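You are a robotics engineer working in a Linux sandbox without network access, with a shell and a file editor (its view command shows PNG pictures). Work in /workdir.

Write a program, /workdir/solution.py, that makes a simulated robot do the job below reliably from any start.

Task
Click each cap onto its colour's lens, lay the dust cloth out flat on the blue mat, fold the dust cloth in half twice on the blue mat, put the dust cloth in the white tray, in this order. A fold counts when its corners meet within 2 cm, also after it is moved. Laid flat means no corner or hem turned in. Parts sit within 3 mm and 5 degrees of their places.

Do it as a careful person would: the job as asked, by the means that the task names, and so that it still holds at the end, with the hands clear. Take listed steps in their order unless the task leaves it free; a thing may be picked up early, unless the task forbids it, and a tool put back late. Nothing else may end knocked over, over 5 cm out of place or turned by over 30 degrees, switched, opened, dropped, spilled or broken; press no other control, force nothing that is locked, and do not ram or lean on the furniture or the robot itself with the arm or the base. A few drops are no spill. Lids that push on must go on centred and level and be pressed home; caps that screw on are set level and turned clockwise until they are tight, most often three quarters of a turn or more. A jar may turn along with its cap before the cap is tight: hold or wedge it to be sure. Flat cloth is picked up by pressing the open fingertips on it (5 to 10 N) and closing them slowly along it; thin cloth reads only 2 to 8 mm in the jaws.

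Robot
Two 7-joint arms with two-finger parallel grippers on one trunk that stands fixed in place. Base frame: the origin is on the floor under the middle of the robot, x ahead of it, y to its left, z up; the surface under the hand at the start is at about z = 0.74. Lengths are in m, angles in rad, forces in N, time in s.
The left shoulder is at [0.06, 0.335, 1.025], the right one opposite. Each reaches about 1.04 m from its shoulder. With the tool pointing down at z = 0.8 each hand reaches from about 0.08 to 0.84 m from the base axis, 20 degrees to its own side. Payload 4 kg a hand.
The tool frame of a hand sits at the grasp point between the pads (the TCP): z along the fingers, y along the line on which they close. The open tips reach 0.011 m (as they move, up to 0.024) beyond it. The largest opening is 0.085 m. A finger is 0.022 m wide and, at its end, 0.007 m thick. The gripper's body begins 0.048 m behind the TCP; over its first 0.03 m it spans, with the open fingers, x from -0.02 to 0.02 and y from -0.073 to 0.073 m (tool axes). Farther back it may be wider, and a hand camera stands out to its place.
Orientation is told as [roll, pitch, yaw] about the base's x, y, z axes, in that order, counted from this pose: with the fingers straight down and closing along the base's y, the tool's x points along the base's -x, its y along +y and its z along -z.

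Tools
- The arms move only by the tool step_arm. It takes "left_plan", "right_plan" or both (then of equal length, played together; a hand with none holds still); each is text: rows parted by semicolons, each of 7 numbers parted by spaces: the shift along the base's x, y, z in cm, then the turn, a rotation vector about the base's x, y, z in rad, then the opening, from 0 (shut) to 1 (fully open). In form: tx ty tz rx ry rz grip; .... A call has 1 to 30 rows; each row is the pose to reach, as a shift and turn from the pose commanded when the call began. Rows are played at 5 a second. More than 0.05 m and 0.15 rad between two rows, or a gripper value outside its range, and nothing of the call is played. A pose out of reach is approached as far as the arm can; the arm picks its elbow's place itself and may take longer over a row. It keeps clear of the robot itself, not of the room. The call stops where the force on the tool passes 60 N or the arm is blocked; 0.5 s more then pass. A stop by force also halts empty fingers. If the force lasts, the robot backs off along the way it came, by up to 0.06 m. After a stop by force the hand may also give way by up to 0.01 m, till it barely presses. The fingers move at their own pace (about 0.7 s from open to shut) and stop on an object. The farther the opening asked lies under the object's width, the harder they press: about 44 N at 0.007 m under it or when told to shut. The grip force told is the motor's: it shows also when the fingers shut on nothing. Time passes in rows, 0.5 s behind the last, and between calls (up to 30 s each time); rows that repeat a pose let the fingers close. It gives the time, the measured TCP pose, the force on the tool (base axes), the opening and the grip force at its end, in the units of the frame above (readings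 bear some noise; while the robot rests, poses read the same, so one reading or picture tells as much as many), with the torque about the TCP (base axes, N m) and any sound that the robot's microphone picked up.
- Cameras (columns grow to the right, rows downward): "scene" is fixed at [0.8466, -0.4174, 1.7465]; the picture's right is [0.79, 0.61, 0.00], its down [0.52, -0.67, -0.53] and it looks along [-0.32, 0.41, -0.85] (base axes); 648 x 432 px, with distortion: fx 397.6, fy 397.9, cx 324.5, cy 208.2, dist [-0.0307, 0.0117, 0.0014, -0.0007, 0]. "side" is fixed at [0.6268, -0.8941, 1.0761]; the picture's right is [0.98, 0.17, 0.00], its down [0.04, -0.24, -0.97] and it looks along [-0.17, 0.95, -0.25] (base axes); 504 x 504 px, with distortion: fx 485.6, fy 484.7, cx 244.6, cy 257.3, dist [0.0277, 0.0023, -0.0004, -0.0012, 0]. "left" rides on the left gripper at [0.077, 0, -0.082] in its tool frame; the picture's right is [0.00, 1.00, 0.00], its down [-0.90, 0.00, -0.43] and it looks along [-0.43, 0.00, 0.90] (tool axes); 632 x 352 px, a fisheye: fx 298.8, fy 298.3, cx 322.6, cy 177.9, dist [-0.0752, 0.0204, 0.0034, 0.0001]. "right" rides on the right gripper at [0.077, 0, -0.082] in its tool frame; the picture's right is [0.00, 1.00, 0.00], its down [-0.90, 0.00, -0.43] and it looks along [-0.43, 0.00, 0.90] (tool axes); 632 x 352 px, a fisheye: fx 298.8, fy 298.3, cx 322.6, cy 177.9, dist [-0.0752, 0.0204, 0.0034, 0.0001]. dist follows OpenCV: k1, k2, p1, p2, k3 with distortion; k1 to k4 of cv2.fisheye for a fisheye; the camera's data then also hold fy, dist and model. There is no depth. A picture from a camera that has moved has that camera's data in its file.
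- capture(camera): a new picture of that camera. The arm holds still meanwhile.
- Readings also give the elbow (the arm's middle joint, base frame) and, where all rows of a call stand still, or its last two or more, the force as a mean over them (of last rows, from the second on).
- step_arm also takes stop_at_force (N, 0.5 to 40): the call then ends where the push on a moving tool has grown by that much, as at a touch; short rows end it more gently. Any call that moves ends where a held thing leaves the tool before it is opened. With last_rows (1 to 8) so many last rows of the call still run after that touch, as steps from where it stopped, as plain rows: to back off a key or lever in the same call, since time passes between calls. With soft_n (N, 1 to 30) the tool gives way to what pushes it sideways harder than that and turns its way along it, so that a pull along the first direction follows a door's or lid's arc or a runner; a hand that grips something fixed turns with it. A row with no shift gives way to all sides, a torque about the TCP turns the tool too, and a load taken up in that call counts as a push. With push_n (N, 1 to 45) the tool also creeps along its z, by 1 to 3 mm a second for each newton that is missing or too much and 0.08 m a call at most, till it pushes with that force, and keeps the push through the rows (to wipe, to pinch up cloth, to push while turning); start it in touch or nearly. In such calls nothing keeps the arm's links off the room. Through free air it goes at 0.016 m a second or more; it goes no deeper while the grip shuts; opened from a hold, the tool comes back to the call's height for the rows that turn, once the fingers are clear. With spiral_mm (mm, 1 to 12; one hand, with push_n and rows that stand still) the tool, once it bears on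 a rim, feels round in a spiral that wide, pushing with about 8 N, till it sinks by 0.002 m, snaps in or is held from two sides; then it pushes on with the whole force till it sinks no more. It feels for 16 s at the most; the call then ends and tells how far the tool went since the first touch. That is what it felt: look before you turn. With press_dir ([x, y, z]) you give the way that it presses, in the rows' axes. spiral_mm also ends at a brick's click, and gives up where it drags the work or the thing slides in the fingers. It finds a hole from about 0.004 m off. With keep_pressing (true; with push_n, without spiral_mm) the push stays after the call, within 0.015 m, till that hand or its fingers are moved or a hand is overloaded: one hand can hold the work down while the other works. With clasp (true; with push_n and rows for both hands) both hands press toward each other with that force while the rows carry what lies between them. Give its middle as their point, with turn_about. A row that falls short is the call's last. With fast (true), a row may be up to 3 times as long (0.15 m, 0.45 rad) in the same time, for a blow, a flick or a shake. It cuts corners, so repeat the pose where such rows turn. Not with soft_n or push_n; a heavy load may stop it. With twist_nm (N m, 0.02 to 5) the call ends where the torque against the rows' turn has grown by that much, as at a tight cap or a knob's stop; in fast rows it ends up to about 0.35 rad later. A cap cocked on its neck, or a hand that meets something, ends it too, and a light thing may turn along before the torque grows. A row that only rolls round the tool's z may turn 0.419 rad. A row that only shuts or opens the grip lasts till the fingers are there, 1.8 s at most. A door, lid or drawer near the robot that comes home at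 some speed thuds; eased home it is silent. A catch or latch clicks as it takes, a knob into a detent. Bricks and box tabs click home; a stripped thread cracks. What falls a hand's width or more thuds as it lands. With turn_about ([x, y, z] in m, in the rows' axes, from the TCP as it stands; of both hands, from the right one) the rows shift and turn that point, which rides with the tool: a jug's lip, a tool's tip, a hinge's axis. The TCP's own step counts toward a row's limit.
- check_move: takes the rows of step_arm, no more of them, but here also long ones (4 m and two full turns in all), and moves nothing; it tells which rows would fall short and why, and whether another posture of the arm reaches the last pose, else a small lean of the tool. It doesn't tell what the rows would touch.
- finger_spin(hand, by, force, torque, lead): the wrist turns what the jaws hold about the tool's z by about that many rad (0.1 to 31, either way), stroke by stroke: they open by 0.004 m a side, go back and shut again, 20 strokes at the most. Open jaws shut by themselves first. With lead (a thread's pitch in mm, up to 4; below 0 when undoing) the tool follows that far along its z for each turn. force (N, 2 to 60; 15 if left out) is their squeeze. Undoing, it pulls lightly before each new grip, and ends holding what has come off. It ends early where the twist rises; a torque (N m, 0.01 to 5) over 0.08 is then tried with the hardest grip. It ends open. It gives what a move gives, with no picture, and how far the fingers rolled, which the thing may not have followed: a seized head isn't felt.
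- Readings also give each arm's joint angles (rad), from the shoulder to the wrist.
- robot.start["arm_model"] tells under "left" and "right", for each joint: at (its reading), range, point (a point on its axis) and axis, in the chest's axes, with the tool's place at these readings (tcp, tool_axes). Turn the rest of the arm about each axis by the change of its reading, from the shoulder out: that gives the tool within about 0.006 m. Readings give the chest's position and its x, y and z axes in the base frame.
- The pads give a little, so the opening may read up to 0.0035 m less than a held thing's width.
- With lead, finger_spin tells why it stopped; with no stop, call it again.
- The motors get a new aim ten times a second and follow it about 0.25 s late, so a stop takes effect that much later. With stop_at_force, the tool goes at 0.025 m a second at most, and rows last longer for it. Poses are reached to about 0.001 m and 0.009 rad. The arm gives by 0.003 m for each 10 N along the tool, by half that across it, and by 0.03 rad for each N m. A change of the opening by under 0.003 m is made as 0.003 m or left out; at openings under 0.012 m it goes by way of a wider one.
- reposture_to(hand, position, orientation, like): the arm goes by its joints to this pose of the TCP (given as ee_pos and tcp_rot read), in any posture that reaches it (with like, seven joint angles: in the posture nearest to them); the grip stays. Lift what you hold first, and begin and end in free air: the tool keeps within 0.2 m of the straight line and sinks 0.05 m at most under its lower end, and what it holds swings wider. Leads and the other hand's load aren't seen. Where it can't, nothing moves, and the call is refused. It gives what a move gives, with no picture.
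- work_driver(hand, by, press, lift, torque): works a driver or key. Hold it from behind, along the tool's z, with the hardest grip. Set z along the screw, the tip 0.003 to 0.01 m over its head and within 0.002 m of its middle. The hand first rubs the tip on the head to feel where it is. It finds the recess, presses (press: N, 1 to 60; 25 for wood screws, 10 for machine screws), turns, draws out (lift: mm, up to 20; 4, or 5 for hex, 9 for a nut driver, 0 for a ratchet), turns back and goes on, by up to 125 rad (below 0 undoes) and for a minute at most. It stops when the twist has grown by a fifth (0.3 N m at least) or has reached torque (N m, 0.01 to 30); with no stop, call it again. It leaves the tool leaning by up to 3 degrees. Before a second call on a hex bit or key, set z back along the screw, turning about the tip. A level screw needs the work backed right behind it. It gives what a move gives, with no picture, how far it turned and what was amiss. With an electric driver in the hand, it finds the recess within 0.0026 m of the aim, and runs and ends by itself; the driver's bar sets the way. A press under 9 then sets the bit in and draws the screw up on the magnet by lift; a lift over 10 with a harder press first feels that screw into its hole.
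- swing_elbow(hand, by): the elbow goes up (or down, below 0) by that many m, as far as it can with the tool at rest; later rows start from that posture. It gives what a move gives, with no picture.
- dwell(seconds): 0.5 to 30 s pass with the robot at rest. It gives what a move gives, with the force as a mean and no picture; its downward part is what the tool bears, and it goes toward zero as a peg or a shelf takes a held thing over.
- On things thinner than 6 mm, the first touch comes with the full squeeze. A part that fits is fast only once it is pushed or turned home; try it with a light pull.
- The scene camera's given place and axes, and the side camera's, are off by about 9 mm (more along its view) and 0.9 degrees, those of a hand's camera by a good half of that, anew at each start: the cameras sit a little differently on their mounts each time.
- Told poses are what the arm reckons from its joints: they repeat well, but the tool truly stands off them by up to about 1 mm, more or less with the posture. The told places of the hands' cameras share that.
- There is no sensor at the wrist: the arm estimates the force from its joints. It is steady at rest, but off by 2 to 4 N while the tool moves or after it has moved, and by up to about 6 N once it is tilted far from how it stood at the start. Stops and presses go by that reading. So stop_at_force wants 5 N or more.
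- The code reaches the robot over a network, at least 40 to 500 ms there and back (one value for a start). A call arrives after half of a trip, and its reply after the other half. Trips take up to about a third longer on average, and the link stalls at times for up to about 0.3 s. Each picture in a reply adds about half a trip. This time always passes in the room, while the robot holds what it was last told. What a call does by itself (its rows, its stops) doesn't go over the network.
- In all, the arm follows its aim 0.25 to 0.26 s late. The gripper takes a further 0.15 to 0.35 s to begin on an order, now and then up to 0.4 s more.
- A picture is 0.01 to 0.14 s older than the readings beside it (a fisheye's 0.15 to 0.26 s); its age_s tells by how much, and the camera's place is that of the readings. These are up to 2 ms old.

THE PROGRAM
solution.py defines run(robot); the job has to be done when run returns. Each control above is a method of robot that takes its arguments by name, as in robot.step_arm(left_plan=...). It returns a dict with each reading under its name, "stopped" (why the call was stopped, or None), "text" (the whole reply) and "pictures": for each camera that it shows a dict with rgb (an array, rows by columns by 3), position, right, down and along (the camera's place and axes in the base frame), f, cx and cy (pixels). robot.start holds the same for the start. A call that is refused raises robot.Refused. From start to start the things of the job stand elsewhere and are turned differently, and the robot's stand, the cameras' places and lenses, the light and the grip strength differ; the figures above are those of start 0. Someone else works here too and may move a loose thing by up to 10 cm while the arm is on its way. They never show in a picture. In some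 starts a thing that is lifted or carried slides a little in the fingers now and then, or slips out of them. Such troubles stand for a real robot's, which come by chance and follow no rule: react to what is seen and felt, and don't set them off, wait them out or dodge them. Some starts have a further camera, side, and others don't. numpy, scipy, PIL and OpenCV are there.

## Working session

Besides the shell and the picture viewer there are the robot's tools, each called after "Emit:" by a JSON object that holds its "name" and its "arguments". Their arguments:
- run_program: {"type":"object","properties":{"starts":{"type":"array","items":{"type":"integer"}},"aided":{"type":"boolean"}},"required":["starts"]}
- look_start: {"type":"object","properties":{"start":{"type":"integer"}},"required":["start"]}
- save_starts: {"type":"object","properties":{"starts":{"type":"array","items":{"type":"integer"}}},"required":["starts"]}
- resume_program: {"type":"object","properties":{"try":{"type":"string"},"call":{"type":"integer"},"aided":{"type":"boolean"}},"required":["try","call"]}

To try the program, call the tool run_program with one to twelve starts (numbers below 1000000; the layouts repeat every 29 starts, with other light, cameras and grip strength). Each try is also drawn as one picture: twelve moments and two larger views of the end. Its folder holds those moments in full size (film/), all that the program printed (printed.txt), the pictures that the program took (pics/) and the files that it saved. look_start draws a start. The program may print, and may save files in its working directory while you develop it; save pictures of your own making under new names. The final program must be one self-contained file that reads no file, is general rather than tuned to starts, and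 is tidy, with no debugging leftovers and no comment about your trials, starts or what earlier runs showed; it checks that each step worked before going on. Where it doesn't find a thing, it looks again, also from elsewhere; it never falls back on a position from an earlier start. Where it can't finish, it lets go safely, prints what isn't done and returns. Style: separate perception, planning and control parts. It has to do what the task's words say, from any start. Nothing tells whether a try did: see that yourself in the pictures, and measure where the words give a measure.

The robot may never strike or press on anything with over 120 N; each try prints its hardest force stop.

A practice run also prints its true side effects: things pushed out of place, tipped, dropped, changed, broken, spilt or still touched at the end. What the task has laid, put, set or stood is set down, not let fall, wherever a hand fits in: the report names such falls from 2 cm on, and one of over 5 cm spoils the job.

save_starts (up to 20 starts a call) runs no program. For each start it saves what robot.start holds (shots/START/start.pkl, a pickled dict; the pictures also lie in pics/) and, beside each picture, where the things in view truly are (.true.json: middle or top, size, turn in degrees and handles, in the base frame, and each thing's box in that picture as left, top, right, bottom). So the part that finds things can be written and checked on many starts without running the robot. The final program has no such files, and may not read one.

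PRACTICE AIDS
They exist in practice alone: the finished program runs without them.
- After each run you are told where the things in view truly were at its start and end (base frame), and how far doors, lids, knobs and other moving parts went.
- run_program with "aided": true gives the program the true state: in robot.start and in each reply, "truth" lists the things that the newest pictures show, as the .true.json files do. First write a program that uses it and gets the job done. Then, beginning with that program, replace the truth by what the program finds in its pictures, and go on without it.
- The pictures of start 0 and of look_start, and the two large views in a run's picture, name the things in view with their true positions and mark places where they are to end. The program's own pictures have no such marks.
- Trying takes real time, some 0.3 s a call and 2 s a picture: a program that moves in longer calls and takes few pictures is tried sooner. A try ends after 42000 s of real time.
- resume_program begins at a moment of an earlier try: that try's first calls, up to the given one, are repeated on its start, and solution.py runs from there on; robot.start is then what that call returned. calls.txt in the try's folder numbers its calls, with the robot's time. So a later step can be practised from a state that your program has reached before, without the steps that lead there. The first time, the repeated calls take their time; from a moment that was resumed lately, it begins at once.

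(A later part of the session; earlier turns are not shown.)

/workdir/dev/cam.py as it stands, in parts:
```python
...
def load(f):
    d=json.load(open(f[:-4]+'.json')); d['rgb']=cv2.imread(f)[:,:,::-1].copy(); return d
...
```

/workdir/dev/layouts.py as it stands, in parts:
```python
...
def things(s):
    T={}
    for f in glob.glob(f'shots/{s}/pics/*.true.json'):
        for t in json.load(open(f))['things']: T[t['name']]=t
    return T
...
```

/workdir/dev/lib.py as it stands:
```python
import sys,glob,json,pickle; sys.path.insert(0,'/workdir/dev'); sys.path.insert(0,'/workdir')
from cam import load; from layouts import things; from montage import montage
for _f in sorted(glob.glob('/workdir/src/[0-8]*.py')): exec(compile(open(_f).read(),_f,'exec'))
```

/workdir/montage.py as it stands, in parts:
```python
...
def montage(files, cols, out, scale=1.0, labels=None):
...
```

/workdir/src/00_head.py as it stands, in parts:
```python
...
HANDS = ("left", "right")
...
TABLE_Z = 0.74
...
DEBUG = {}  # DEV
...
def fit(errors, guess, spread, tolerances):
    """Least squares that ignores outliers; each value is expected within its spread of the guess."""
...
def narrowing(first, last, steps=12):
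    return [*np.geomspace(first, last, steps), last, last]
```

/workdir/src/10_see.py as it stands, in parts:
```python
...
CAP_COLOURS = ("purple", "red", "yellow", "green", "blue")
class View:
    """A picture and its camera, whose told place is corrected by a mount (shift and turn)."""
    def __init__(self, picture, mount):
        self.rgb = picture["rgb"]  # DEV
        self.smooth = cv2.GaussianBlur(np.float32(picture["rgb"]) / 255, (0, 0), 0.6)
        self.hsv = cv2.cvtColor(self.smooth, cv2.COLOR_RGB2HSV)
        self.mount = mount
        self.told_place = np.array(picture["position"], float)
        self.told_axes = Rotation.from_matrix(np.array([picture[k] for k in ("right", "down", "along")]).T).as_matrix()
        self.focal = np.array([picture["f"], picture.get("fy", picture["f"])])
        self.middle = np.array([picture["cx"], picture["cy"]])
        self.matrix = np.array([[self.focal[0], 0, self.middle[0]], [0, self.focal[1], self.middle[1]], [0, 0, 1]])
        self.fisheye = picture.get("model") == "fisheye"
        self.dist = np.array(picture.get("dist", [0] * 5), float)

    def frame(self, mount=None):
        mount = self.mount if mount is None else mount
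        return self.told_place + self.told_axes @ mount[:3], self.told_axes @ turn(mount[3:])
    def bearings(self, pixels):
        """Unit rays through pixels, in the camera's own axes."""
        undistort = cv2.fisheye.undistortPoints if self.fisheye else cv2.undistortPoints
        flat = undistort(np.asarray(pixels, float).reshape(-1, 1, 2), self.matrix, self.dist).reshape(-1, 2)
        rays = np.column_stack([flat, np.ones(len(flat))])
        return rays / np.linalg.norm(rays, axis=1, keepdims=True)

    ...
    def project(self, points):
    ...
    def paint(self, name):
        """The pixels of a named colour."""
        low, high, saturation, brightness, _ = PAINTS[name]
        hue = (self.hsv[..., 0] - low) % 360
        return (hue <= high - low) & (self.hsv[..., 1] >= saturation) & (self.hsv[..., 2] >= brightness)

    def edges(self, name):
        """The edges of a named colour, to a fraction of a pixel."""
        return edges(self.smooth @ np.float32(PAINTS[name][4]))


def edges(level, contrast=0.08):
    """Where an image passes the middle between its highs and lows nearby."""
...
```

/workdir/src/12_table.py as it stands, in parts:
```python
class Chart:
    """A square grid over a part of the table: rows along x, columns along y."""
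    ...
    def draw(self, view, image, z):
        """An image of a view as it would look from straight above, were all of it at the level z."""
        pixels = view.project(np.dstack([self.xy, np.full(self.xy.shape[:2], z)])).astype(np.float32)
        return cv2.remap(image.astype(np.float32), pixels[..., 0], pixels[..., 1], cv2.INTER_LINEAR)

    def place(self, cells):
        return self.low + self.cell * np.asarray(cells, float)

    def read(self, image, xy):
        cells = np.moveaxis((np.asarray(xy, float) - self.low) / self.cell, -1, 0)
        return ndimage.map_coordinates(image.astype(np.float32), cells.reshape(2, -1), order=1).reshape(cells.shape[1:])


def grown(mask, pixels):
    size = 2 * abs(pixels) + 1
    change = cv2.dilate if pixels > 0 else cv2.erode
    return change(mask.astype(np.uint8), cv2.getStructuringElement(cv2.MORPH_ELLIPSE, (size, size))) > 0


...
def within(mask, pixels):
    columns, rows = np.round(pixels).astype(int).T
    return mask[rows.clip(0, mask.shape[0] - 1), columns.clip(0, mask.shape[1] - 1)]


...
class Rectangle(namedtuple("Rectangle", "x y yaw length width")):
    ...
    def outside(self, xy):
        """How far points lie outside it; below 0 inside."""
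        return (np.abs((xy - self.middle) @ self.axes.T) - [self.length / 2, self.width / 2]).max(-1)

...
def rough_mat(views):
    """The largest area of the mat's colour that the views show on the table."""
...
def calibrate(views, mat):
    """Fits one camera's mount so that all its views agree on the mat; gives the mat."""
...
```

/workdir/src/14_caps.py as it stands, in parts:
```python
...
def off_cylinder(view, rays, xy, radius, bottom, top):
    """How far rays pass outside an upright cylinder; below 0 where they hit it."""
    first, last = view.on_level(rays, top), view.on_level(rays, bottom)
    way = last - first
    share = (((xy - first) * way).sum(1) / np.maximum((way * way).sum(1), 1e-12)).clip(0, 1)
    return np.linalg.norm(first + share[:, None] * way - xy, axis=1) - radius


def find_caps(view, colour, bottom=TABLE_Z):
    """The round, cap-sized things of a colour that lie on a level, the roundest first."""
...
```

Emit:
{"name": "run_program", "arguments": {"starts": [0,1,2,3,5,7,8,10,11,14,16,30]}}

```text
start 0: the program ran to its end; ended at 20 s after 16 calls; force stops 0; side effects: none; picture: runs/041_start0/film.png
truly, at the start (base frame, m): purple lens cap middle [0.678, -0.304, 0.746], turned -99.0 degrees; red lens cap middle [0.549, -0.31, 0.746], turned -93.0 degrees; yellow lens cap middle [0.474, -0.306, 0.746], turned -72.0 degrees; green lens cap middle [0.754, -0.298, 0.746], turned -80.0 degrees; blue lens cap middle [0.472, -0.378, 0.746], turned 99.0 degrees; dust cloth middle [0.632, 0.123, 0.751], its own corners [[0.472, -0.053, 0.743], [0.631, -0.012, 0.743], [0.796, 0.29, 0.761], [0.654, 0.249, 0.743]], 39% lying open; blue mat top [0.675, 0.09, 0.742], turned -90.0 degrees; white tray top [0.618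, 0.49, 0.744], turned -83.0 degrees; chamber cover middle [0.58, -0.47, 0.757], turned -90.0 degrees; scrap tray middle [0.72, -0.47, 0.751], turned -90.0 degrees
truly, at the end (base frame, m): purple lens cap middle [0.678, -0.304, 0.746], turned -99.0 degrees; red lens cap middle [0.549, -0.31, 0.746], turned -93.0 degrees; yellow lens cap middle [0.474, -0.306, 0.746], turned -72.0 degrees; green lens cap middle [0.754, -0.298, 0.746], turned -80.0 degrees; blue lens cap middle [0.472, -0.378, 0.746], turned 99.0 degrees; dust cloth middle [0.632, 0.123, 0.751], its own corners [[0.472, -0.053, 0.743], [0.631, -0.012, 0.743], [0.796, 0.29, 0.761], [0.654, 0.249, 0.743]], 39% lying open; blue mat top [0.675, 0.09, 0.742], turned -90.0 degrees; white tray top [0.618, 0.49, 0.744], turned -83.0 degrees; white tray middle [0.618, 0.49, 0.755], turned -83.0 degrees; chamber cover middle [0.58, -0.47, 0.757], turned -90.0 degrees; scrap tray middle [0.72, -0.47, 0.751], turned -90.0 degrees; microscope leaflet middle [0.901, -0.39, 0.873], turned 90.0 degrees
5.6/5.4 e1.37 0.9/1.2 e1.32 | 4.6/4.6 e1.36 1.7/1.9 e1.31 | 3.1/3.2 e1.37 3.4/3.5 e1.36 | 1.9/2.1 e1.38 5.0/4.9 e1.33 |

start 1: the program ran to its end; ended at 23 s after 16 calls; force stops 0; side effects: none; picture: runs/041_start1/film.png
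truly, at the start (base frame, m): purple lens cap middle [0.628, -0.434, 0.746], turned 169.0 degrees; red lens cap middle [0.605, -0.488, 0.746], turned 172.0 degrees; yellow lens cap middle [0.453, -0.407, 0.746], turned 108.0 degrees; green lens cap middle [0.717, -0.48, 0.746], turned 87.0 degrees; blue lens cap middle [0.522, -0.451, 0.746], turned 7.0 degrees; dust cloth middle [0.711, -0.026, 0.751], its own corners [[0.548, -0.199, 0.743], [0.708, -0.161, 0.743], [0.881, 0.137, 0.761], [0.736, 0.1, 0.743]], 39% lying open; blue mat top [0.675, -0.06, 0.742], turned -90.0 degrees; white tray top [0.643, 0.329, 0.744], turned -85.0 degrees; chamber cover middle [0.58, -0.62, 0.757], turned -90.0 degrees
truly, at the end (base frame, m): purple lens cap middle [0.628, -0.434, 0.746], turned 169.0 degrees; red lens cap middle [0.605, -0.488, 0.746], turned 172.0 degrees; yellow lens cap middle [0.453, -0.407, 0.746], turned 108.0 degrees; green lens cap middle [0.717, -0.48, 0.746], turned 87.0 degrees; blue lens cap middle [0.522, -0.451, 0.746], turned 7.0 degrees; dust cloth middle [0.711, -0.026, 0.751], its own corners [[0.548, -0.199, 0.743], [0.708, -0.161, 0.743], [0.881, 0.137, 0.761], [0.736, 0.1, 0.743]], 39% lying open; blue mat top [0.675, -0.06, 0.742], turned -90.0 degrees; white tray top [0.643, 0.329, 0.744], turned -85.0 degrees; white tray middle [0.643, 0.329, 0.755], turned -85.0 degrees; chamber cover middle [0.58, -0.62, 0.757], turned -90.0 degrees; scrap tray middle [0.72, -0.62, 0.751], turned -90.0 degrees; microscope leaflet middle [0.901, -0.54, 0.873], turned 90.0 degrees
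5.3/5.2 e1.36 4.7/4.4 e1.33 | 4.4/4.4 e1.34 3.1/3.0 e1.37 | 2.9/3.0 e1.35 1.4/1.5 e1.32 | 1.6/1.9 e1.36 0.6/0.8 e1.34 |

start 2: the program ran to its end; ended at 21 s after 16 calls; force stops 0; side effects: none; picture: runs/041_start2/film.png
truly, at the start (base frame, m): purple lens cap middle [0.605, -0.489, 0.746], turned 126.0 degrees; red lens cap middle [0.674, -0.447, 0.746], turned -110.0 degrees; yellow lens cap middle [0.461, -0.474, 0.746], turned 21.0 degrees; green lens cap middle [0.743, -0.454, 0.746], turned -83.0 degrees; blue lens cap middle [0.536, -0.446, 0.746], turned -97.0 degrees; dust cloth middle [0.643, -0.078, 0.751], its own corners [[0.497, -0.265, 0.743], [0.652, -0.212, 0.743], [0.798, 0.099, 0.763], [0.656, 0.049, 0.743]], 39% lying open; blue mat top [0.675, -0.06, 0.742], turned -90.0 degrees; white tray top [0.658, 0.339, 0.744], turned -93.0 degrees; chamber cover middle [0.58, -0.62, 0.757], turned -90.0 degrees
truly, at the end (base frame, m): purple lens cap middle [0.605, -0.489, 0.746], turned 126.0 degrees; red lens cap middle [0.674, -0.447, 0.746], turned -110.0 degrees; yellow lens cap middle [0.461, -0.474, 0.746], turned 21.0 degrees; green lens cap middle [0.743, -0.454, 0.746], turned -83.0 degrees; blue lens cap middle [0.536, -0.446, 0.746], turned -97.0 degrees; dust cloth middle [0.643, -0.078, 0.751], its own corners [[0.497, -0.265, 0.743], [0.652, -0.212, 0.743], [0.798, 0.099, 0.763], [0.656, 0.049, 0.743]], 39% lying open; blue mat top [0.675, -0.06, 0.742], turned -90.0 degrees; white tray top [0.658, 0.339, 0.744], turned -93.0 degrees; white tray middle [0.658, 0.339, 0.755], turned -93.0 degrees; chamber cover middle [0.58, -0.62, 0.757], turned -90.0 degrees; scrap tray middle [0.72, -0.62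, 0.751], turned -90.0 degrees; microscope leaflet middle [0.901, -0.54, 0.873], turned 90.0 degrees
5.3/5.4 e1.36 4.7/4.3 e1.32 | 4.4/4.5 e1.33 3.1/2.9 e1.36 | 2.8/3.2 e1.33 1.4/1.4 e1.32 | 1.6/2.0 e1.34 0.6/0.7 e1.35 |

start 3: the program ran to its end; ended at 18 s after 16 calls; force stops 0; side effects: none; picture: runs/041_start3/film.png
truly, at the start (base frame, m): purple lens cap middle [0.68, -0.404, 0.746], turned -147.0 degrees; red lens cap middle [0.59, -0.352, 0.746], turned 109.0 degrees; yellow lens cap middle [0.658, -0.336, 0.746], turned -20.0 degrees; green lens cap middle [0.749, -0.363, 0.746], turned -108.0 degrees; blue lens cap middle [0.487, -0.395, 0.746], turned -19.0 degrees; dust cloth middle [0.631, 0.083, 0.751], its own corners [[0.51, -0.122, 0.743], [0.657, -0.049, 0.743], [0.758, 0.28, 0.761], [0.627, 0.211, 0.743]], 38% lying open; blue mat top [0.675, 0.04, 0.742], turned -90.0 degrees; white tray top [0.673, 0.436, 0.744], turned -91.0 degrees; chamber cover middle [0.58, -0.52, 0.757], turned -90.0 degrees; scrap tray middle [0.72, -0.52, 0.751], turned -90.0 degrees
truly, at the end (base frame, m): purple lens cap middle [0.68, -0.404, 0.746], turned -147.0 degrees; red lens cap middle [0.59, -0.352, 0.746], turned 109.0 degrees; yellow lens cap middle [0.658, -0.336, 0.746], turned -20.0 degrees; green lens cap middle [0.749, -0.363, 0.746], turned -108.0 degrees; blue lens cap middle [0.487, -0.395, 0.746], turned -19.0 degrees; dust cloth middle [0.631, 0.083, 0.751], its own corners [[0.51, -0.122, 0.743], [0.657, -0.049, 0.743], [0.758, 0.28, 0.761], [0.627, 0.211, 0.743]], 38% lying open; blue mat top [0.675, 0.04, 0.742], turned -90.0 degrees; white tray top [0.673, 0.436, 0.744], turned -91.0 degrees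; white tray middle [0.673, 0.436, 0.755], turned -91.0 degrees; chamber cover middle [0.58, -0.52, 0.757], turned -90.0 degrees; scrap tray middle [0.72, -0.52, 0.751], turned -90.0 degrees; microscope leaflet middle [0.901, -0.44, 0.873], turned 90.0 degrees
5.5/5.4 e1.37 4.9/4.6 e1.32 | 4.5/4.6 e1.35 3.3/3.2 e1.36 | 3.0/3.2 e1.36 1.6/1.6 e1.32 | 1.8/2.1 e1.36 0.8/0.9 e1.34 |

start 5: the program ran to its end; ended at 16 s after 16 calls; force stops 0; side effects: none; picture: runs/041_start5/film.png
truly, at the start (base frame, m): purple lens cap middle [0.689, -0.5, 0.746], turned -97.0 degrees; red lens cap middle [0.638, -0.474, 0.746], turned -36.0 degrees; yellow lens cap middle [0.476, -0.456, 0.746], turned 136.0 degrees; green lens cap middle [0.747, -0.465, 0.746], turned 13.0 degrees; blue lens cap middle [0.55, -0.464, 0.746], turned -94.0 degrees; dust cloth middle [0.68, -0.08, 0.751], its own corners [[0.527, -0.262, 0.743], [0.684, -0.214, 0.743], [0.839, 0.092, 0.763], [0.696, 0.047, 0.743]], 39% lying open; blue mat top [0.675, -0.06, 0.742], turned -90.0 degrees; white tray top [0.597, 0.33, 0.744], turned -93.0 degrees; chamber cover middle [0.58, -0.62, 0.757], turned -90.0 degrees; scrap tray middle [0.72, -0.62, 0.751], turned -90.0 degrees; white tray middle [0.597, 0.33, 0.755], turned -93.0 degrees
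truly, at the end (base frame, m): purple lens cap middle [0.689, -0.5, 0.746], turned -97.0 degrees; red lens cap middle [0.638, -0.474, 0.746], turned -36.0 degrees; yellow lens cap middle [0.476, -0.456, 0.746], turned 136.0 degrees; green lens cap middle [0.747, -0.465, 0.746], turned 13.0 degrees; blue lens cap middle [0.55, -0.464, 0.746], turned -94.0 degrees; dust cloth middle [0.68, -0.08, 0.751], its own corners [[0.527, -0.262, 0.743], [0.684, -0.214, 0.743], [0.839, 0.092, 0.763], [0.696, 0.047, 0.743]], 39% lying open; blue mat top [0.675, -0.06, 0.742], turned -90.0 degrees; white tray top [0.597, 0.33, 0.744], turned -93.0 degrees; white tray middle [0.597, 0.33, 0.755], turned -93.0 degrees; chamber cover middle [0.58, -0.62, 0.757], turned -90.0 degrees; scrap tray middle [0.72, -0.62, 0.751], turned -90.0 degrees; microscope leaflet middle [0.901, -0.54, 0.873], turned 90.0 degrees
5.3/5.2 e1.36 4.7/4.5 e1.33 | 4.4/4.4 e1.34 3.1/3.1 e1.37 | 2.9/3.0 e1.35 1.4/1.6 e1.31 | 1.6/1.9 e1.36 0.6/0.8 e1.33 |

start 7: the program ran to its end; ended at 17 s after 16 calls; force stops 0; side effects: none; picture: runs/041_start7/film.png
truly, at the start (base frame, m): purple lens cap middle [0.68, -0.535, 0.746], turned -69.0 degrees; red lens cap middle [0.608, -0.531, 0.746], turned 180.0 degrees; yellow lens cap middle [0.454, -0.494, 0.746], turned 151.0 degrees; green lens cap middle [0.766, -0.503, 0.746], turned -88.0 degrees; blue lens cap middle [0.524, -0.535, 0.746], turned -81.0 degrees; dust cloth middle [0.64, -0.094, 0.751], its own corners [[0.561, -0.318, 0.743], [0.692, -0.219, 0.743], [0.725, 0.125, 0.762], [0.61, 0.031, 0.743]], 39% lying open; blue mat top [0.675, -0.11, 0.742], turned -90.0 degrees; white tray top [0.675, 0.291,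 0.744], turned -87.0 degrees; chamber cover middle [0.58, -0.67, 0.757], turned -90.0 degrees; scrap tray middle [0.72, -0.67, 0.751], turned -90.0 degrees
truly, at the end (base frame, m): purple lens cap middle [0.68, -0.535, 0.746], turned -69.0 degrees; red lens cap middle [0.608, -0.531, 0.746], turned 180.0 degrees; yellow lens cap middle [0.454, -0.494, 0.746], turned 151.0 degrees; green lens cap middle [0.766, -0.503, 0.746], turned -88.0 degrees; blue lens cap middle [0.524, -0.535, 0.746], turned -81.0 degrees; dust cloth middle [0.64, -0.094, 0.751], its own corners [[0.561, -0.318, 0.743], [0.692, -0.219, 0.743], [0.725, 0.125, 0.762], [0.61, 0.031, 0.743]], 39% lying open; blue mat top [0.675, -0.11, 0.742], turned -90.0 degrees; white tray top [0.675, 0.291, 0.744], turned -87.0 degrees; white tray middle [0.675, 0.291, 0.755], turned -87.0 degrees; chamber cover middle [0.58, -0.67, 0.757], turned -90.0 degrees; scrap tray middle [0.72, -0.67, 0.751], turned -90.0 degrees; microscope leaflet middle [0.901, -0.59, 0.873], turned 90.0 degrees
5.2/5.1 e1.35 4.6/4.5 e1.34 | 4.3/4.3 e1.32 3.0/3.1 e1.37 | 2.8/2.9 e1.34 1.3/1.5 e1.30 | 1.5/1.8 e1.35 0.5/0.8 e1.32 |

start 8: the program ran to its end; ended at 20 s after 16 calls; force stops 0; side effects: none; picture: runs/041_start8/film.png
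truly, at the start (base frame, m): purple lens cap middle [0.692, -0.31, 0.746], turned 9.0 degrees; red lens cap middle [0.477, -0.403, 0.746], turned -41.0 degrees; yellow lens cap middle [0.51, -0.294, 0.746], turned -5.0 degrees; green lens cap middle [0.762, -0.327, 0.746], turned 72.0 degrees; blue lens cap middle [0.573, -0.312, 0.746], turned -97.0 degrees; dust cloth middle [0.673, 0.112, 0.751], its own corners [[0.528, -0.075, 0.743], [0.683, -0.023, 0.743], [0.826, 0.291, 0.76], [0.685, 0.24, 0.743]], 39% lying open; blue mat top [0.675, 0.09, 0.742], turned -90.0 degrees; white tray top [0.592, 0.49, 0.744], turned -88.0 degrees; chamber cover middle [0.58, -0.47, 0.757], turned -90.0 degrees; ceramic reflector middle [0.6, -0.97, 0.755], turned -90.0 degrees
truly, at the end (base frame, m): purple lens cap middle [0.692, -0.31, 0.746], turned 9.0 degrees; red lens cap middle [0.477, -0.403, 0.746], turned -41.0 degrees; yellow lens cap middle [0.51, -0.294, 0.746], turned -5.0 degrees; green lens cap middle [0.762, -0.327, 0.746], turned 72.0 degrees; blue lens cap middle [0.573, -0.312, 0.746], turned -97.0 degrees; dust cloth middle [0.673, 0.112, 0.751], its own corners [[0.528, -0.075, 0.743], [0.683, -0.023, 0.743], [0.826, 0.291, 0.76], [0.685, 0.24, 0.743]], 39% lying open; blue mat top [0.675, 0.09, 0.742], turned -90.0 degrees; white tray top [0.592, 0.49, 0.744], turned -88.0 degrees; white tray middle [0.592, 0.49, 0.755], turned -88.0 degrees; chamber cover middle [0.58, -0.47, 0.757], turned -90.0 degrees; scrap tray middle [0.72, -0.47, 0.751], turned -90.0 degrees; microscope leaflet middle [0.901, -0.39, 0.873], turned 90.0 degrees
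5.6/5.5 e1.38 4.9/5.2 e1.32 | 4.6/4.6 e1.36 3.4/3.7 e1.32 | 3.1/3.3 e1.36 1.7/2.2 e1.25 | 1.9/2.2 e1.36 0.9/1.4 e1.25 |

start 10: the program ran to its end; ended at 17 s after 16 calls; force stops 0; side effects: none; picture: runs/041_start10/film.png
truly, at the start (base frame, m): purple lens cap middle [0.492, -0.493, 0.746], turned 87.0 degrees; red lens cap middle [0.463, -0.393, 0.746], turned 129.0 degrees; yellow lens cap middle [0.538, -0.421, 0.746], turned -98.0 degrees; green lens cap middle [0.746, -0.416, 0.746], turned -86.0 degrees; blue lens cap middle [0.662, -0.394, 0.746], turned -164.0 degrees; dust cloth middle [0.634, 0.02, 0.751], its own corners [[0.554, -0.204, 0.743], [0.687, -0.106, 0.743], [0.722, 0.237, 0.761], [0.605, 0.144, 0.743]], 39% lying open; blue mat top [0.675, -0.01, 0.742], turned -90.0 degrees; white tray top [0.602, 0.39, 0.744], turned -89.0 degrees; chamber cover middle [0.58, -0.57, 0.757], turned -90.0 degrees; scrap tray middle [0.72, -0.57, 0.751], turned -90.0 degrees
truly, at the end (base frame, m): purple lens cap middle [0.492, -0.493, 0.746], turned 87.0 degrees; red lens cap middle [0.463, -0.393, 0.746], turned 129.0 degrees; yellow lens cap middle [0.538, -0.421, 0.746], turned -98.0 degrees; green lens cap middle [0.746, -0.416, 0.746], turned -86.0 degrees; blue lens cap middle [0.662, -0.394, 0.746], turned -164.0 degrees; dust cloth middle [0.634, 0.02, 0.751], its own corners [[0.554, -0.204, 0.743], [0.687, -0.106, 0.743], [0.722, 0.237, 0.761], [0.605, 0.144, 0.743]], 39% lying open; blue mat top [0.675, -0.01, 0.742], turned -90.0 degrees; white tray top [0.602, 0.39, 0.744], turned -89.0 degrees; white tray middle [0.602, 0.39, 0.755], turned -89.0 degrees; chamber cover middle [0.58, -0.57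, 0.757], turned -90.0 degrees; scrap tray middle [0.72, -0.57, 0.751], turned -90.0 degrees; microscope leaflet middle [0.901, -0.49, 0.873], turned 90.0 degrees
5.4/5.3 e1.37 4.8/4.5 e1.33 | 4.5/4.5 e1.35 3.2/3.1 e1.37 | 2.9/3.1 e1.36 1.5/1.6 e1.33 | 1.7/2.0 e1.37 0.7/0.9 e1.35 |

start 11: the program ran to its end; ended at 17 s after 16 calls; force stops 0; side effects: none; picture: runs/041_start11/film.png
truly, at the start (base frame, m): purple lens cap middle [0.668, -0.382, 0.746], turned -58.0 degrees; red lens cap middle [0.583, -0.361, 0.746], turned -135.0 degrees; yellow lens cap middle [0.457, -0.303, 0.746], turned 86.0 degrees; green lens cap middle [0.515, -0.344, 0.746], turned 5.0 degrees; blue lens cap middle [0.478, -0.424, 0.746], turned -132.0 degrees; dust cloth middle [0.643, 0.032, 0.751], its own corners [[0.534, -0.18, 0.743], [0.676, -0.097, 0.743], [0.76, 0.236, 0.761], [0.631, 0.159, 0.743]], 38% lying open; blue mat top [0.675, 0.04, 0.742], turned -90.0 degrees; white tray top [0.603, 0.418, 0.744], turned -91.0 degrees; chamber cover middle [0.58, -0.52, 0.757], turned -90.0 degrees; scrap tray middle [0.72, -0.52, 0.751], turned -90.0 degrees; white tray middle [0.603, 0.418, 0.755], turned -91.0 degrees
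truly, at the end (base frame, m): purple lens cap middle [0.668, -0.382, 0.746], turned -58.0 degrees; red lens cap middle [0.583, -0.361, 0.746], turned -135.0 degrees; yellow lens cap middle [0.457, -0.303, 0.746], turned 86.0 degrees; green lens cap middle [0.515, -0.344, 0.746], turned 5.0 degrees; blue lens cap middle [0.478, -0.424, 0.746], turned -132.0 degrees; dust cloth middle [0.643, 0.032, 0.751], its own corners [[0.534, -0.18, 0.743], [0.676, -0.097, 0.743], [0.76, 0.236, 0.761], [0.631, 0.159, 0.743]], 38% lying open; blue mat top [0.675, 0.04, 0.742], turned -90.0 degrees; white tray top [0.603, 0.418, 0.744], turned -91.0 degrees; white tray middle [0.603, 0.418, 0.755], turned -91.0 degrees; chamber cover middle [0.58, -0.52, 0.757], turned -90.0 degrees; scrap tray middle [0.72, -0.52, 0.751], turned -90.0 degrees; microscope leaflet middle [0.901, -0.44, 0.873], turned 90.0 degrees
5.5/5.3 e1.37 4.9/4.5 e1.31 | 4.5/4.5 e1.36 3.3/3.1 e1.36 | 3.0/3.1 e1.37 1.6/1.5 e1.33 | 1.8/2.0 e1.38 0.8/0.8 e1.35 |

start 14: the program ran to its end; ended at 19 s after 16 calls; force stops 0; side effects: none; picture: runs/041_start14/film.png
truly, at the start (base frame, m): purple lens cap middle [0.658, -0.553, 0.746], turned -27.0 degrees; red lens cap middle [0.624, -0.489, 0.746], turned -94.0 degrees; yellow lens cap middle [0.485, -0.549, 0.746], turned 66.0 degrees; green lens cap middle [0.723, -0.531, 0.746], turned 39.0 degrees; blue lens cap middle [0.567, -0.509, 0.746], turned -86.0 degrees; dust cloth middle [0.622, -0.125, 0.751], its own corners [[0.536, -0.346, 0.743], [0.671, -0.251, 0.743], [0.716, 0.092, 0.761], [0.597, 0.001, 0.743]], 39% lying open; blue mat top [0.675, -0.11, 0.742], turned -90.0 degrees; white tray top [0.654, 0.273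, 0.744], turned -86.0 degrees; chamber cover middle [0.58, -0.67, 0.757], turned -90.0 degrees; scrap tray middle [0.72, -0.67, 0.751], turned -90.0 degrees
truly, at the end (base frame, m): purple lens cap middle [0.658, -0.553, 0.746], turned -27.0 degrees; red lens cap middle [0.624, -0.489, 0.746], turned -94.0 degrees; yellow lens cap middle [0.485, -0.549, 0.746], turned 66.0 degrees; green lens cap middle [0.723, -0.531, 0.746], turned 39.0 degrees; blue lens cap middle [0.567, -0.509, 0.746], turned -86.0 degrees; dust cloth middle [0.622, -0.125, 0.751], its own corners [[0.536, -0.346, 0.743], [0.671, -0.251, 0.743], [0.716, 0.092, 0.761], [0.597, 0.001, 0.743]], 39% lying open; blue mat top [0.675, -0.11, 0.742], turned -90.0 degrees; white tray top [0.654, 0.273, 0.744], turned -86.0 degrees; white tray middle [0.654, 0.273, 0.755], turned -86.0 degrees; chamber cover middle [0.58, -0.67, 0.757], turned -90.0 degrees; scrap tray middle [0.72, -0.67, 0.751], turned -90.0 degrees; microscope leaflet middle [0.901, -0.59, 0.873], turned 90.0 degrees
5.2/5.3 e1.34 4.6/4.5 e1.33 | 4.3/4.4 e1.30 3.0/3.1 e1.35 | 2.8/3.1 e1.31 1.3/1.5 e1.29 | 1.5/1.9 e1.32 0.5/0.8 e1.31 |

start 16: the program ran to its end; ended at 20 s after 16 calls; force stops 0; side effects: none; picture: runs/041_start16/film.png
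truly, at the start (base frame, m): purple lens cap middle [0.706, -0.499, 0.746], turned -89.0 degrees; red lens cap middle [0.452, -0.415, 0.746], turned -119.0 degrees; yellow lens cap middle [0.492, -0.471, 0.746], turned -95.0 degrees; green lens cap middle [0.705, -0.439, 0.746], turned -173.0 degrees; blue lens cap middle [0.552, -0.482, 0.746], turned 83.0 degrees; dust cloth middle [0.701, -0.036, 0.751], its own corners [[0.581, -0.241, 0.743], [0.729, -0.167, 0.743], [0.83, 0.16, 0.762], [0.697, 0.092, 0.743]], 38% lying open; blue mat top [0.675, -0.06, 0.742], turned -90.0 degrees; white tray top [0.58, 0.315, 0.744], turned -90.0 degrees; chamber cover middle [0.58, -0.62, 0.757], turned -90.0 degrees; white tray middle [0.58, 0.315, 0.755], turned -90.0 degrees; scrap tray middle [0.72, -0.62, 0.751], turned -90.0 degrees
truly, at the end (base frame, m): purple lens cap middle [0.706, -0.499, 0.746], turned -89.0 degrees; red lens cap middle [0.452, -0.415, 0.746], turned -119.0 degrees; yellow lens cap middle [0.492, -0.471, 0.746], turned -95.0 degrees; green lens cap middle [0.705, -0.439, 0.746], turned -173.0 degrees; blue lens cap middle [0.552, -0.482, 0.746], turned 83.0 degrees; dust cloth middle [0.701, -0.036, 0.751], its own corners [[0.581, -0.241, 0.743], [0.729, -0.167, 0.743], [0.83, 0.16, 0.762], [0.697, 0.092, 0.743]], 38% lying open; blue mat top [0.675, -0.06, 0.742], turned -90.0 degrees; white tray top [0.58, 0.315, 0.744], turned -90.0 degrees; white tray middle [0.58, 0.315, 0.755], turned -90.0 degrees; chamber cover middle [0.58, -0.62, 0.757], turned -90.0 degrees; scrap tray middle [0.72, -0.62, 0.751], turned -90.0 degrees; microscope leaflet middle [0.901, -0.54, 0.873], turned 90.0 degrees
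5.3/5.2 e1.36 4.7/4.5 e1.32 | 4.4/4.4 e1.33 3.1/3.1 e1.36 | 2.9/3.0 e1.34 1.4/1.5 e1.31 | 1.6/1.9 e1.35 0.6/0.8 e1.34 |

start 30: the program ran to its end; ended at 20 s after 16 calls; force stops 0; side effects: none; picture: runs/041_start30/film.png
truly, at the start (base frame, m): purple lens cap middle [0.628, -0.434, 0.746], turned 169.0 degrees; red lens cap middle [0.605, -0.488, 0.746], turned 172.0 degrees; yellow lens cap middle [0.453, -0.407, 0.746], turned 108.0 degrees; green lens cap middle [0.717, -0.48, 0.746], turned 87.0 degrees; blue lens cap middle [0.522, -0.451, 0.746], turned 7.0 degrees; dust cloth middle [0.711, -0.026, 0.751], its own corners [[0.548, -0.199, 0.743], [0.708, -0.161, 0.743], [0.881, 0.137, 0.761], [0.736, 0.1, 0.743]], 39% lying open; blue mat top [0.675, -0.06, 0.742], turned -90.0 degrees; white tray top [0.643, 0.329, 0.744], turned -85.0 degrees; chamber cover middle [0.58, -0.62, 0.757], turned -90.0 degrees; scrap tray middle [0.72, -0.62, 0.751], turned -90.0 degrees
truly, at the end (base frame, m): purple lens cap middle [0.628, -0.434, 0.746], turned 169.0 degrees; red lens cap middle [0.605, -0.488, 0.746], turned 172.0 degrees; yellow lens cap middle [0.453, -0.407, 0.746], turned 108.0 degrees; green lens cap middle [0.717, -0.48, 0.746], turned 87.0 degrees; blue lens cap middle [0.522, -0.451, 0.746], turned 7.0 degrees; dust cloth middle [0.711, -0.026, 0.751], its own corners [[0.548, -0.199, 0.743], [0.708, -0.161, 0.743], [0.881, 0.137, 0.761], [0.736, 0.1, 0.743]], 39% lying open; blue mat top [0.675, -0.06, 0.742], turned -90.0 degrees; white tray top [0.643, 0.329, 0.744], turned -85.0 degrees; white tray middle [0.643, 0.329, 0.755], turned -85.0 degrees; chamber cover middle [0.58, -0.62, 0.757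], turned -90.0 degrees; scrap tray middle [0.72, -0.62, 0.751], turned -90.0 degrees; microscope leaflet middle [0.901, -0.54, 0.873], turned 90.0 degrees
5.3/5.2 e1.36 4.7/4.4 e1.33 | 4.4/4.4 e1.34 3.1/3.1 e1.37 | 2.9/3.1 e1.35 1.4/1.5 e1.32 | 1.6/1.9 e1.36 0.6/0.8 e1.34 |
```

```bash
cd /workdir && cat >> src/14_caps.py <<'E'

class Lens(namedtuple("Lens", "x y shoulder band barrel band_height barrel_height")):
    """A coloured band, whose top is the shoulder, with the narrower dark barrel standing on it."""

    @property
    def xy(self):
        return np.array([self.x, self.y])

    @property
    def top(self):
        return self.shoulder + self.barrel_height

    def off_parts(self, view, rays):
        return (off_cylinder(view, rays, self.xy, self.band, self.shoulder - self.band_height, self.shoulder),
                off_cylinder(view, rays, self.xy, self.barrel, self.shoulder, self.top))


def rough_lens(views, colour, chart):
    """The ring of a colour with a dark middle on which the views agree best."""
    colours = [view.paint(colour) for view in views]
    middles = [(view.hsv[..., 2] < 0.55) & ~view.paint("table") & ~painted for view, painted in zip(views, colours)]
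    offset = np.hypot(*np.mgrid[-14:15, -14:15]) * chart.cell
    best = (0.1, None)
    for z in np.arange(TABLE_Z + 0.03, TABLE_Z + 0.08, 0.005):
        coloured, dark = (np.mean([chart.draw(view, image, z) for view, image in zip(views, images)], 0)
                          for images in (colours, middles))
        for radius in (0.013, 0.016, 0.019, 0.022):
            ring, disc = np.float32(np.abs(offset - radius) < 0.0025), np.float32(offset < radius - 0.003)
            quarters = [ring * (np.mgrid[-14:15, -14:15][axis] * side > 0) for axis in (0, 1) for side in (-1, 1)]
            score = np.min([cv2.filter2D(coloured, -1, part / part.sum()) for part in quarters], 0)
            score *= np.minimum(1, 2 * cv2.filter2D(dark, -1, disc / disc.sum()))
            if score.max() > best[0]:
                xy = chart.place(np.unravel_index(score.argmax(), score.shape))
                best = (score.max(), Lens(*xy, z, radius + 0.002, radius - 0.004, 0.006, 0.01))
    DEBUG["ring"] = best[0]  # DEV
    return best[1]


def fit_lens(views, colour, lens, spread):
    """The lens whose band and barrel match the edges of its colour."""
    borders = []
    for view in views:
        pixels = view.edges(colour)
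        rays = view.bearings(pixels[within(grown(view.paint(colour), 2), pixels)])
        band, barrel = lens.off_parts(view, rays)
        borders.append(rays[(band < 0.006) & (barrel > -0.004)])

    def errors(guess):
        parts = [Lens(*guess).off_parts(view, rays) for view, rays in zip(views, borders)]
        return np.concatenate([np.maximum(band, -barrel) for band, barrel in parts])

    lens = Lens(*fit(errors, lens, spread, narrowing(0.004, 0.001)))
    DEBUG["lens"] = (np.median(np.abs(errors(lens))), len(errors(lens)))  # DEV
    return lens


def find_lenses(views, chart):
    found = {colour: rough_lens(views, colour, chart) for colour in CAP_COLOURS}
    return {colour: fit_lens(views, colour, lens, [0.004, 0.004, 0.008, 0.003, 0.003, 0.002, 0.002])
            for colour, lens in found.items() if lens}

E
cat > dev/t_lens.py <<'E'
from lib import *
import time
np.set_printoptions(precision=1,suppress=True,linewidth=200)
ALL={c:[] for c in CAP_COLOURS}
for D in sorted(glob.glob('runs/041_start*')):
    s=int(D.split('start')[1]); T=things(s); M={h:np.zeros(6) for h in HANDS}; t0=time.time()
    V={h:[View(load(f),M[h]) for f in sorted(glob.glob(D+f'/pics/*{h}.png'))] for h in M}
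    mat=rough_mat([V[h][0] for h in HANDS]); mt=T['blue mat']['top']; o='%2d'%s
    for h in HANDS:
        m=calibrate(V[h],mat); o+=' %s %s'%(h[0],(np.array(m)-[mt[0],mt[1],0,0.46,0.5])*1000)
    E=[]
    for v in V['right'][1:]:
        for c in CAP_COLOURS:
            t=T[c+' lens cap']
            for cap in find_caps(v,c): E.append([*(cap.xy-t['centre'][:2]),cap.radius-t['size'][0]/2])
    E=np.array(E)*1000; ok=np.abs(E).max(1)<8
    L=find_lenses(V['right'][1:],Chart((0.42,m.y-0.6),(0.85,m.y-0.22),0.002))
    for c in L: ALL[c].append((np.array(L[c])-[E[ok,0].mean()/1000,mt[1]+E[ok,1].mean()/1000,0,0,0,0,0])*1000)
    print(o,'caps',ok.sum(),(~ok).sum(),E[ok].mean(0),E[ok].std(0)[:2],len(L),'%.0fs'%(time.time()-t0))
for c in ALL: print(c,np.median(ALL[c],0),np.std(ALL[c],0),np.abs(ALL[c]-np.median(ALL[c],0)).max(0))
E
python3 dev/t_lens.py
```

```text
 0 l [-1.6 -0.3 -1.4 -2.9 -2.4] r [-0.9 -0.6  2.1 -2.1  0.8] caps 19 0 [ 0.1 -2.4 -1.3] [0.7 0.5] 3 3s
 1 l [-1.8  3.2  1.7 -2.8 -3.6] r [ -2.8  -3.7   1.3  -1.4 -10.2] caps 19 0 [-1.4  0.3 -1. ] [0.8 0.6] 4 3s
10 l [-4.7 -4.1  7.7 -4.1 -4.6] r [ 1.4  0.3  1.8  1.1 -0.3] caps 17 0 [ 1.4 -0.8 -1.1] [0.8 0.5] 5 3s
11 l [ 0.1 -1.2 -2.9 -1.  -0.8] r [-0.1 -2.8 -0.1 -2.1 -4.6] caps 16 5 [ 0.3 -0.8 -1.1] [0.6 0.6] 5 3s
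14 l [-1.  -0.5  0.8 -2.5 -2.3] r [ 0.2 -0.7 -2.3 -1.5 -1.4] caps 18 0 [-0.8 -0.7 -1. ] [0.5 0.5] 5 3s
16 l [ 0.5  1.  -1.7 -4.3 -3.6] r [ 2.1 -0.5 -1.1 -2.4 -2.2] caps 19 0 [ 1.6  0.5 -1.3] [0.8 1. ] 4 3s
 2 l [-0.9 -1.3  0.2 -1.7 -1.4] r [-1.8 -5.  -0.3 -2.2 -8.8] caps 19 4 [-1.1 -1.6 -1.1] [0.4 0.4] 4 3s
 3 l [-0.9  0.9 -4.1 -3.4 -1.9] r [ 0.9 -0.6 -0.6 -0.4 -5. ] caps 19 0 [ 0.2  0.9 -1. ] [0.6 0.6] 5 3s
30 l [-0.3  5.2  3.  -1.9 -9.6] r [ 0.1  2.1 -0.8 -1.   1.5] caps 17 0 [-0.5  0.4 -1. ] [0.4 0.6] 4 3s
 5 l [-0.1  2.3 -0.8 -2.4 -2.6] r [ 1.8  3.8 -3.8 -2.2  3.6] caps 18 0 [-0.2  1.7 -1.1] [0.5 0.7] 5 3s
 7 l [-1.2  1.9 -0.6 -3.1 -3.4] r [  0.6  -6.   -1.6  -2.  -12.3] caps 19 4 [-0.1  0.1 -1.1] [0.7 0.6] 4 3s
 8 l [ 2.  -1.1  2.4  1.1  0.5] r [-0.2 -4.1  0.3 -5.1 -6.6] caps 17 0 [-0.1 -0.5 -1.1] [0.8 0.4] 5 3s
purple [ 503.1 -309.6  768.8   14.     9.6    6.6    9.9] [2.1 0.4 3.2 0.2 0.2 0.3 0. ] [ 7.3  0.7 11.2  0.6  0.5  0.6  0. ]
red [ 554.9 -309.6  775.1   16.1   11.7    5.7    9.3] [0.3 0.3 0.6 0.1 0.1 0.1 0.1] [0.5 0.7 1.4 0.1 0.4 0.3 0.2]
yellow [ 611.  -309.6  783.1   18.3   13.7    5.6    8.4] [0.2 0.3 0.7 0.1 0.1 0.2 0.4] [0.4 0.7 1.3 0.2 0.4 0.3 0.8]
green [ 670.4 -309.7  770.9   20.    15.8    5.5    9.5] [0.4 0.3 0.6 0.  0.1 0.4 0.2] [0.8 0.6 1.2 0.1 0.1 0.8 0.5]
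blue [ 727.5 -310.   779.5   16.4   11.8    5.7   10. ] [56.4 28.6  9.9  0.6  1.2  0.2  0.1] [141.4  74.2  22.3   1.2   2.8   0.4   0.1]
```

```bash
cd /workdir && cat > dev/masks.py <<'E'
from lib import *
ims=[]
for c,x,z in (('blue',0.733,0.78),('purple',0.503,0.77)):
 for s in sys.argv[1:]:
  for f in sorted(glob.glob(f'runs/041_start{s}/pics/*right.png'))[1:]:
    v=View(load(f),np.zeros(6)); yc=things(s)['blue mat']['top'][1]
    uv=v.project([x,yc-0.31,z]).astype(int); lo=np.maximum(uv-30,0)
    im=cv2.resize(v.rgb[lo[1]:lo[1]+60,lo[0]:lo[0]+60,::-1],None,fx=3,fy=3,interpolation=cv2.INTER_CUBIC)
    m=cv2.resize(v.paint(c)[lo[1]:lo[1]+60,lo[0]:lo[0]+60].astype(np.uint8),None,fx=3,fy=3,interpolation=cv2.INTER_NEAREST)>0
    im[m&~grown(m,-1)]=255
    ims.append(im)
montage(ims,8,'v/m1.png')
E
python3 dev/masks.py 0 1 16 2 7 30
```

```text
(no output)
```

View /workdir/v/m1.png

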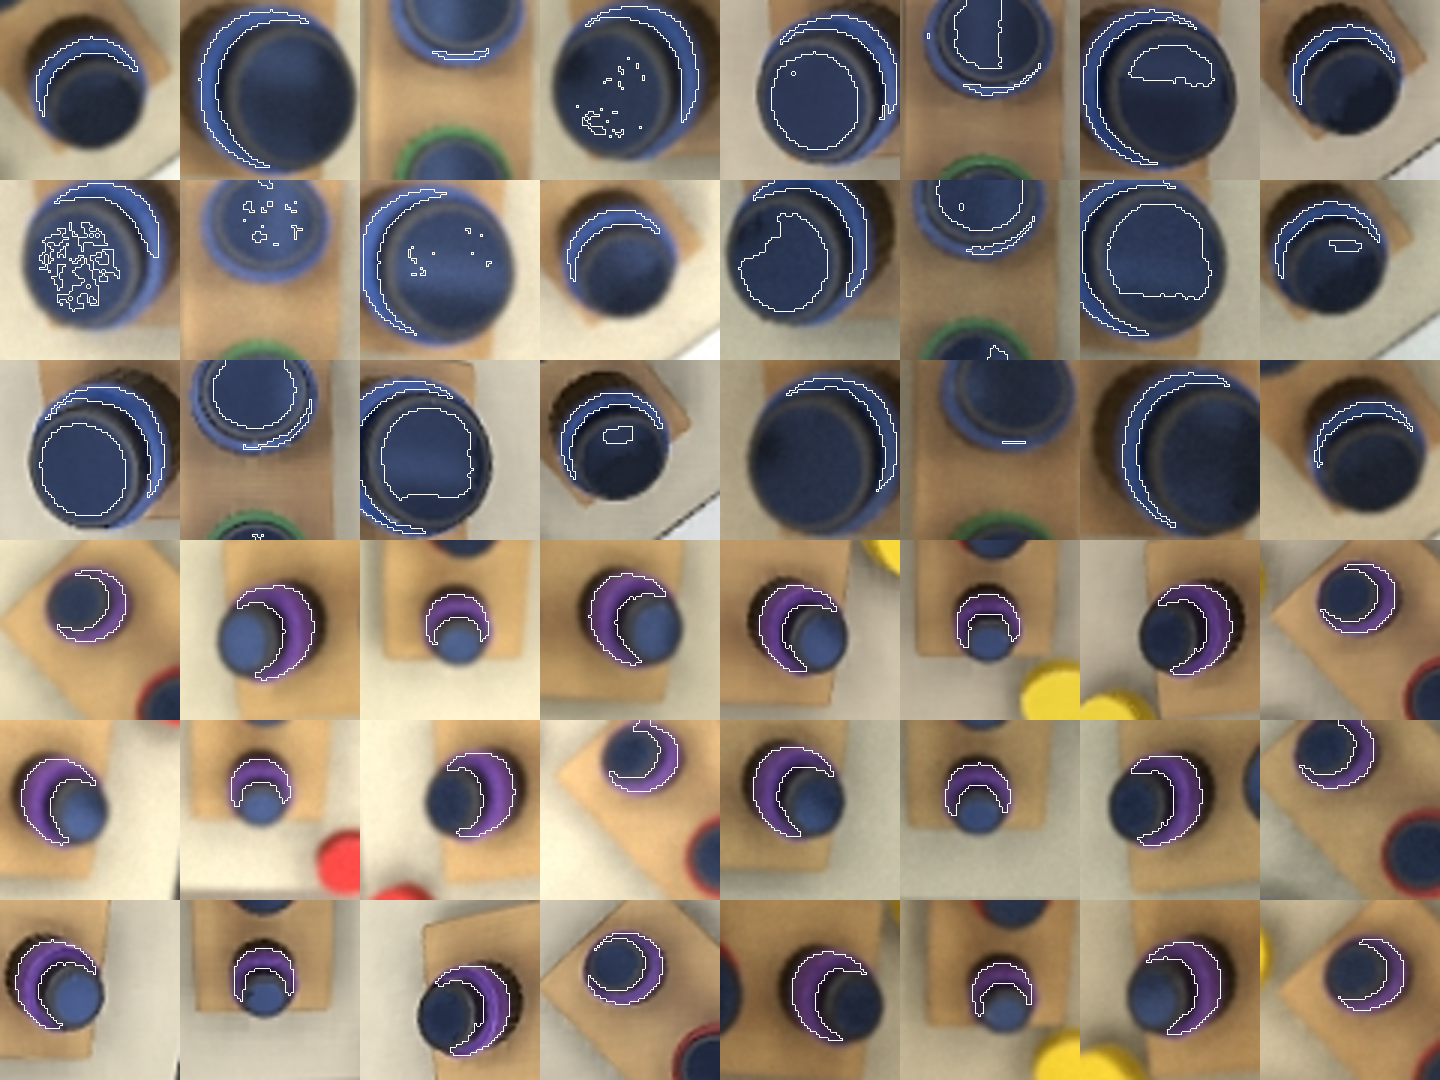

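```bash
cd /workdir && python3 - <<'E'
s=open('src/14_caps.py').read()
a=s.index('def rough_lens'); 
s=s[:a]+'''def rough_lens(views, colour, chart, allowed):
    """The ring of a colour round a dark middle on which the views agree best."""
    colours = [view.paint(colour) & (view.brightness > 0.45) for view in views]
    middles = [(view.brightness < 0.7) & ~view.paint("table") for view in views]
    offset = np.hypot(*np.mgrid[-15:16, -15:16]) * chart.cell
    best = (0.08, None)
    for z in np.arange(TABLE_Z + 0.02, TABLE_Z + 0.07, 0.005):
        coloured, dark = (np.mean([chart.draw(view, image, z) for view, image in zip(views, images)], 0)
                          for images in (colours, middles))
        for radius in (0.012, 0.014, 0.016, 0.018, 0.02, 0.022):
            ring, beyond, disc = (np.float32(part) / part.sum() for part in (
                np.abs(offset - radius) < 0.002, np.abs(offset - radius - 0.007) < 0.002, offset < radius - 0.003))
            score = cv2.filter2D(coloured, -1, ring - beyond) * cv2.filter2D(dark, -1, disc) ** 2 * allowed
            if score.max() > best[0]:
                xy = chart.place(np.unravel_index(score.argmax(), score.shape))
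                best = (score.max(), Lens(*xy, z, radius + 0.002, radius - 0.002, 0.006, 0.01))
    DEBUG.setdefault("ring", []).append(best[0])  # DEV
    return best[1]


def fit_lens(views, colour, lens, spread):
    """The lens whose band and barrel match the edges of its colour."""
    for inward, loose in ((0.004, 0.004), (0.001, 0.0015)):
        borders = []
        for view in views:
            pixels = view.edges(colour)
            rays = view.bearings(pixels[within(grown(view.paint(colour), 2), pixels)])
            band, barrel = lens.off_parts(view, rays)
            borders.append(rays[(band < inward + 0.002) & (barrel > -inward)])

        def errors(guess):
            band, barrel = np.hstack([Lens(*guess).off_parts(view, rays) for view, rays in zip(views, borders)])
            return np.where(np.abs(band) < np.abs(barrel), band, barrel)

        lens = Lens(*fit(errors, lens, spread, narrowing(loose, 0.001, 8)))
    DEBUG["lens"] = (np.median(np.abs(errors(lens))), len(errors(lens)))  # DEV
    return lens


def find_lenses(views, chart, mat):
    """The lenses by colour. Blue comes last, as the glass of every lens is bluish."""
    found = {}
    allowed = mat.outside(chart.xy) > 0.015
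    for colour in CAP_COLOURS:
        lens = rough_lens(views, colour, chart, allowed)
        if lens:
            found[colour] = fit_lens(views, colour, lens, [0.004, 0.004, 0.008, 0.003, 0.003, 0.001, 0.001])
            allowed &= np.linalg.norm(chart.xy - lens.xy, axis=2) > 0.035
    return found

'''
open('src/14_caps.py','w').write(s)
s=open('src/10_see.py').read()
s=s.replace('''        self.dist = np.array(picture.get("dist", [0] * 5), float)
''','''        self.dist = np.array(picture.get("dist", [0] * 5), float)
        value = self.hsv[..., 2]
        self.brightness = value / np.percentile(np.append(value[self.paint("table")], 0.6), 60)
''')
open('src/10_see.py','w').write(s)
E
sed -i "s/,0.002))/,0.002),m)/; s/len(L),/len(L),np.round(np.array(DEBUG.pop('ring'))*100),/" dev/t_lens.py; python3 dev/t_lens.py | cut -c 60-
```

```text
] caps 19 0 [ 0.1 -2.4 -1.3] [0.7 0.5] 5 [55. 61. 65. 21. 27.] 3s
-10.2] caps 19 0 [-1.4  0.3 -1. ] [0.8 0.6] 5 [60. 64. 59. 13. 42.] 3s
] caps 17 0 [ 1.4 -0.8 -1.1] [0.8 0.5] 5 [53. 62. 66. 15. 25.] 3s
] caps 16 5 [ 0.3 -0.8 -1.1] [0.6 0.6] 5 [52. 60. 72. 26. 39.] 3s
] caps 18 0 [-0.8 -0.7 -1. ] [0.5 0.5] 5 [47. 61. 53. 14. 23.] 3s
] caps 19 0 [ 1.6  0.5 -1.3] [0.8 1. ] 5 [55. 60. 65.  9. 32.] 3s
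] caps 19 4 [-1.1 -1.6 -1.1] [0.4 0.4] 5 [58. 62. 65. 15. 42.] 3s
] caps 19 0 [ 0.2  0.9 -1. ] [0.6 0.6] 5 [52. 63. 63. 15. 30.] 3s
] caps 17 0 [-0.5  0.4 -1. ] [0.4 0.6] 5 [47. 62. 52. 20. 25.] 3s
] caps 18 0 [-0.2  1.7 -1.1] [0.5 0.7] 5 [49. 62. 57. 16. 27.] 3s
-12.3] caps 19 4 [-0.1  0.1 -1.1] [0.7 0.6] 5 [54. 64. 56. 12. 51.] 3s
] caps 17 0 [-0.1 -0.5 -1.1] [0.8 0.4] 5 [43. 60. 54. 14. 22.] 3s
0.4 0.3 0.6 0.1 0.1 0.2 0. ] [0.8 0.7 1.4 0.2 0.4 0.4 0. ]
 0.3 0.6 0.1 0.1 0.1 0.1] [0.5 0.8 1.3 0.1 0.3 0.2 0.2]
0.2 0.3 0.8 0.1 0.1 0.1 0.2] [0.4 0.7 1.4 0.2 0.4 0.2 0.3]
.3 0.4 1.  0.1 0.1 0.2 0.1] [0.6 0.8 2.4 0.2 0.3 0.4 0.3]
  0.7 3.9 2.4 2.2 0.2 0. ] [ 6.9  1.8 13.6  7.2  6.2  0.4  0.1]
```

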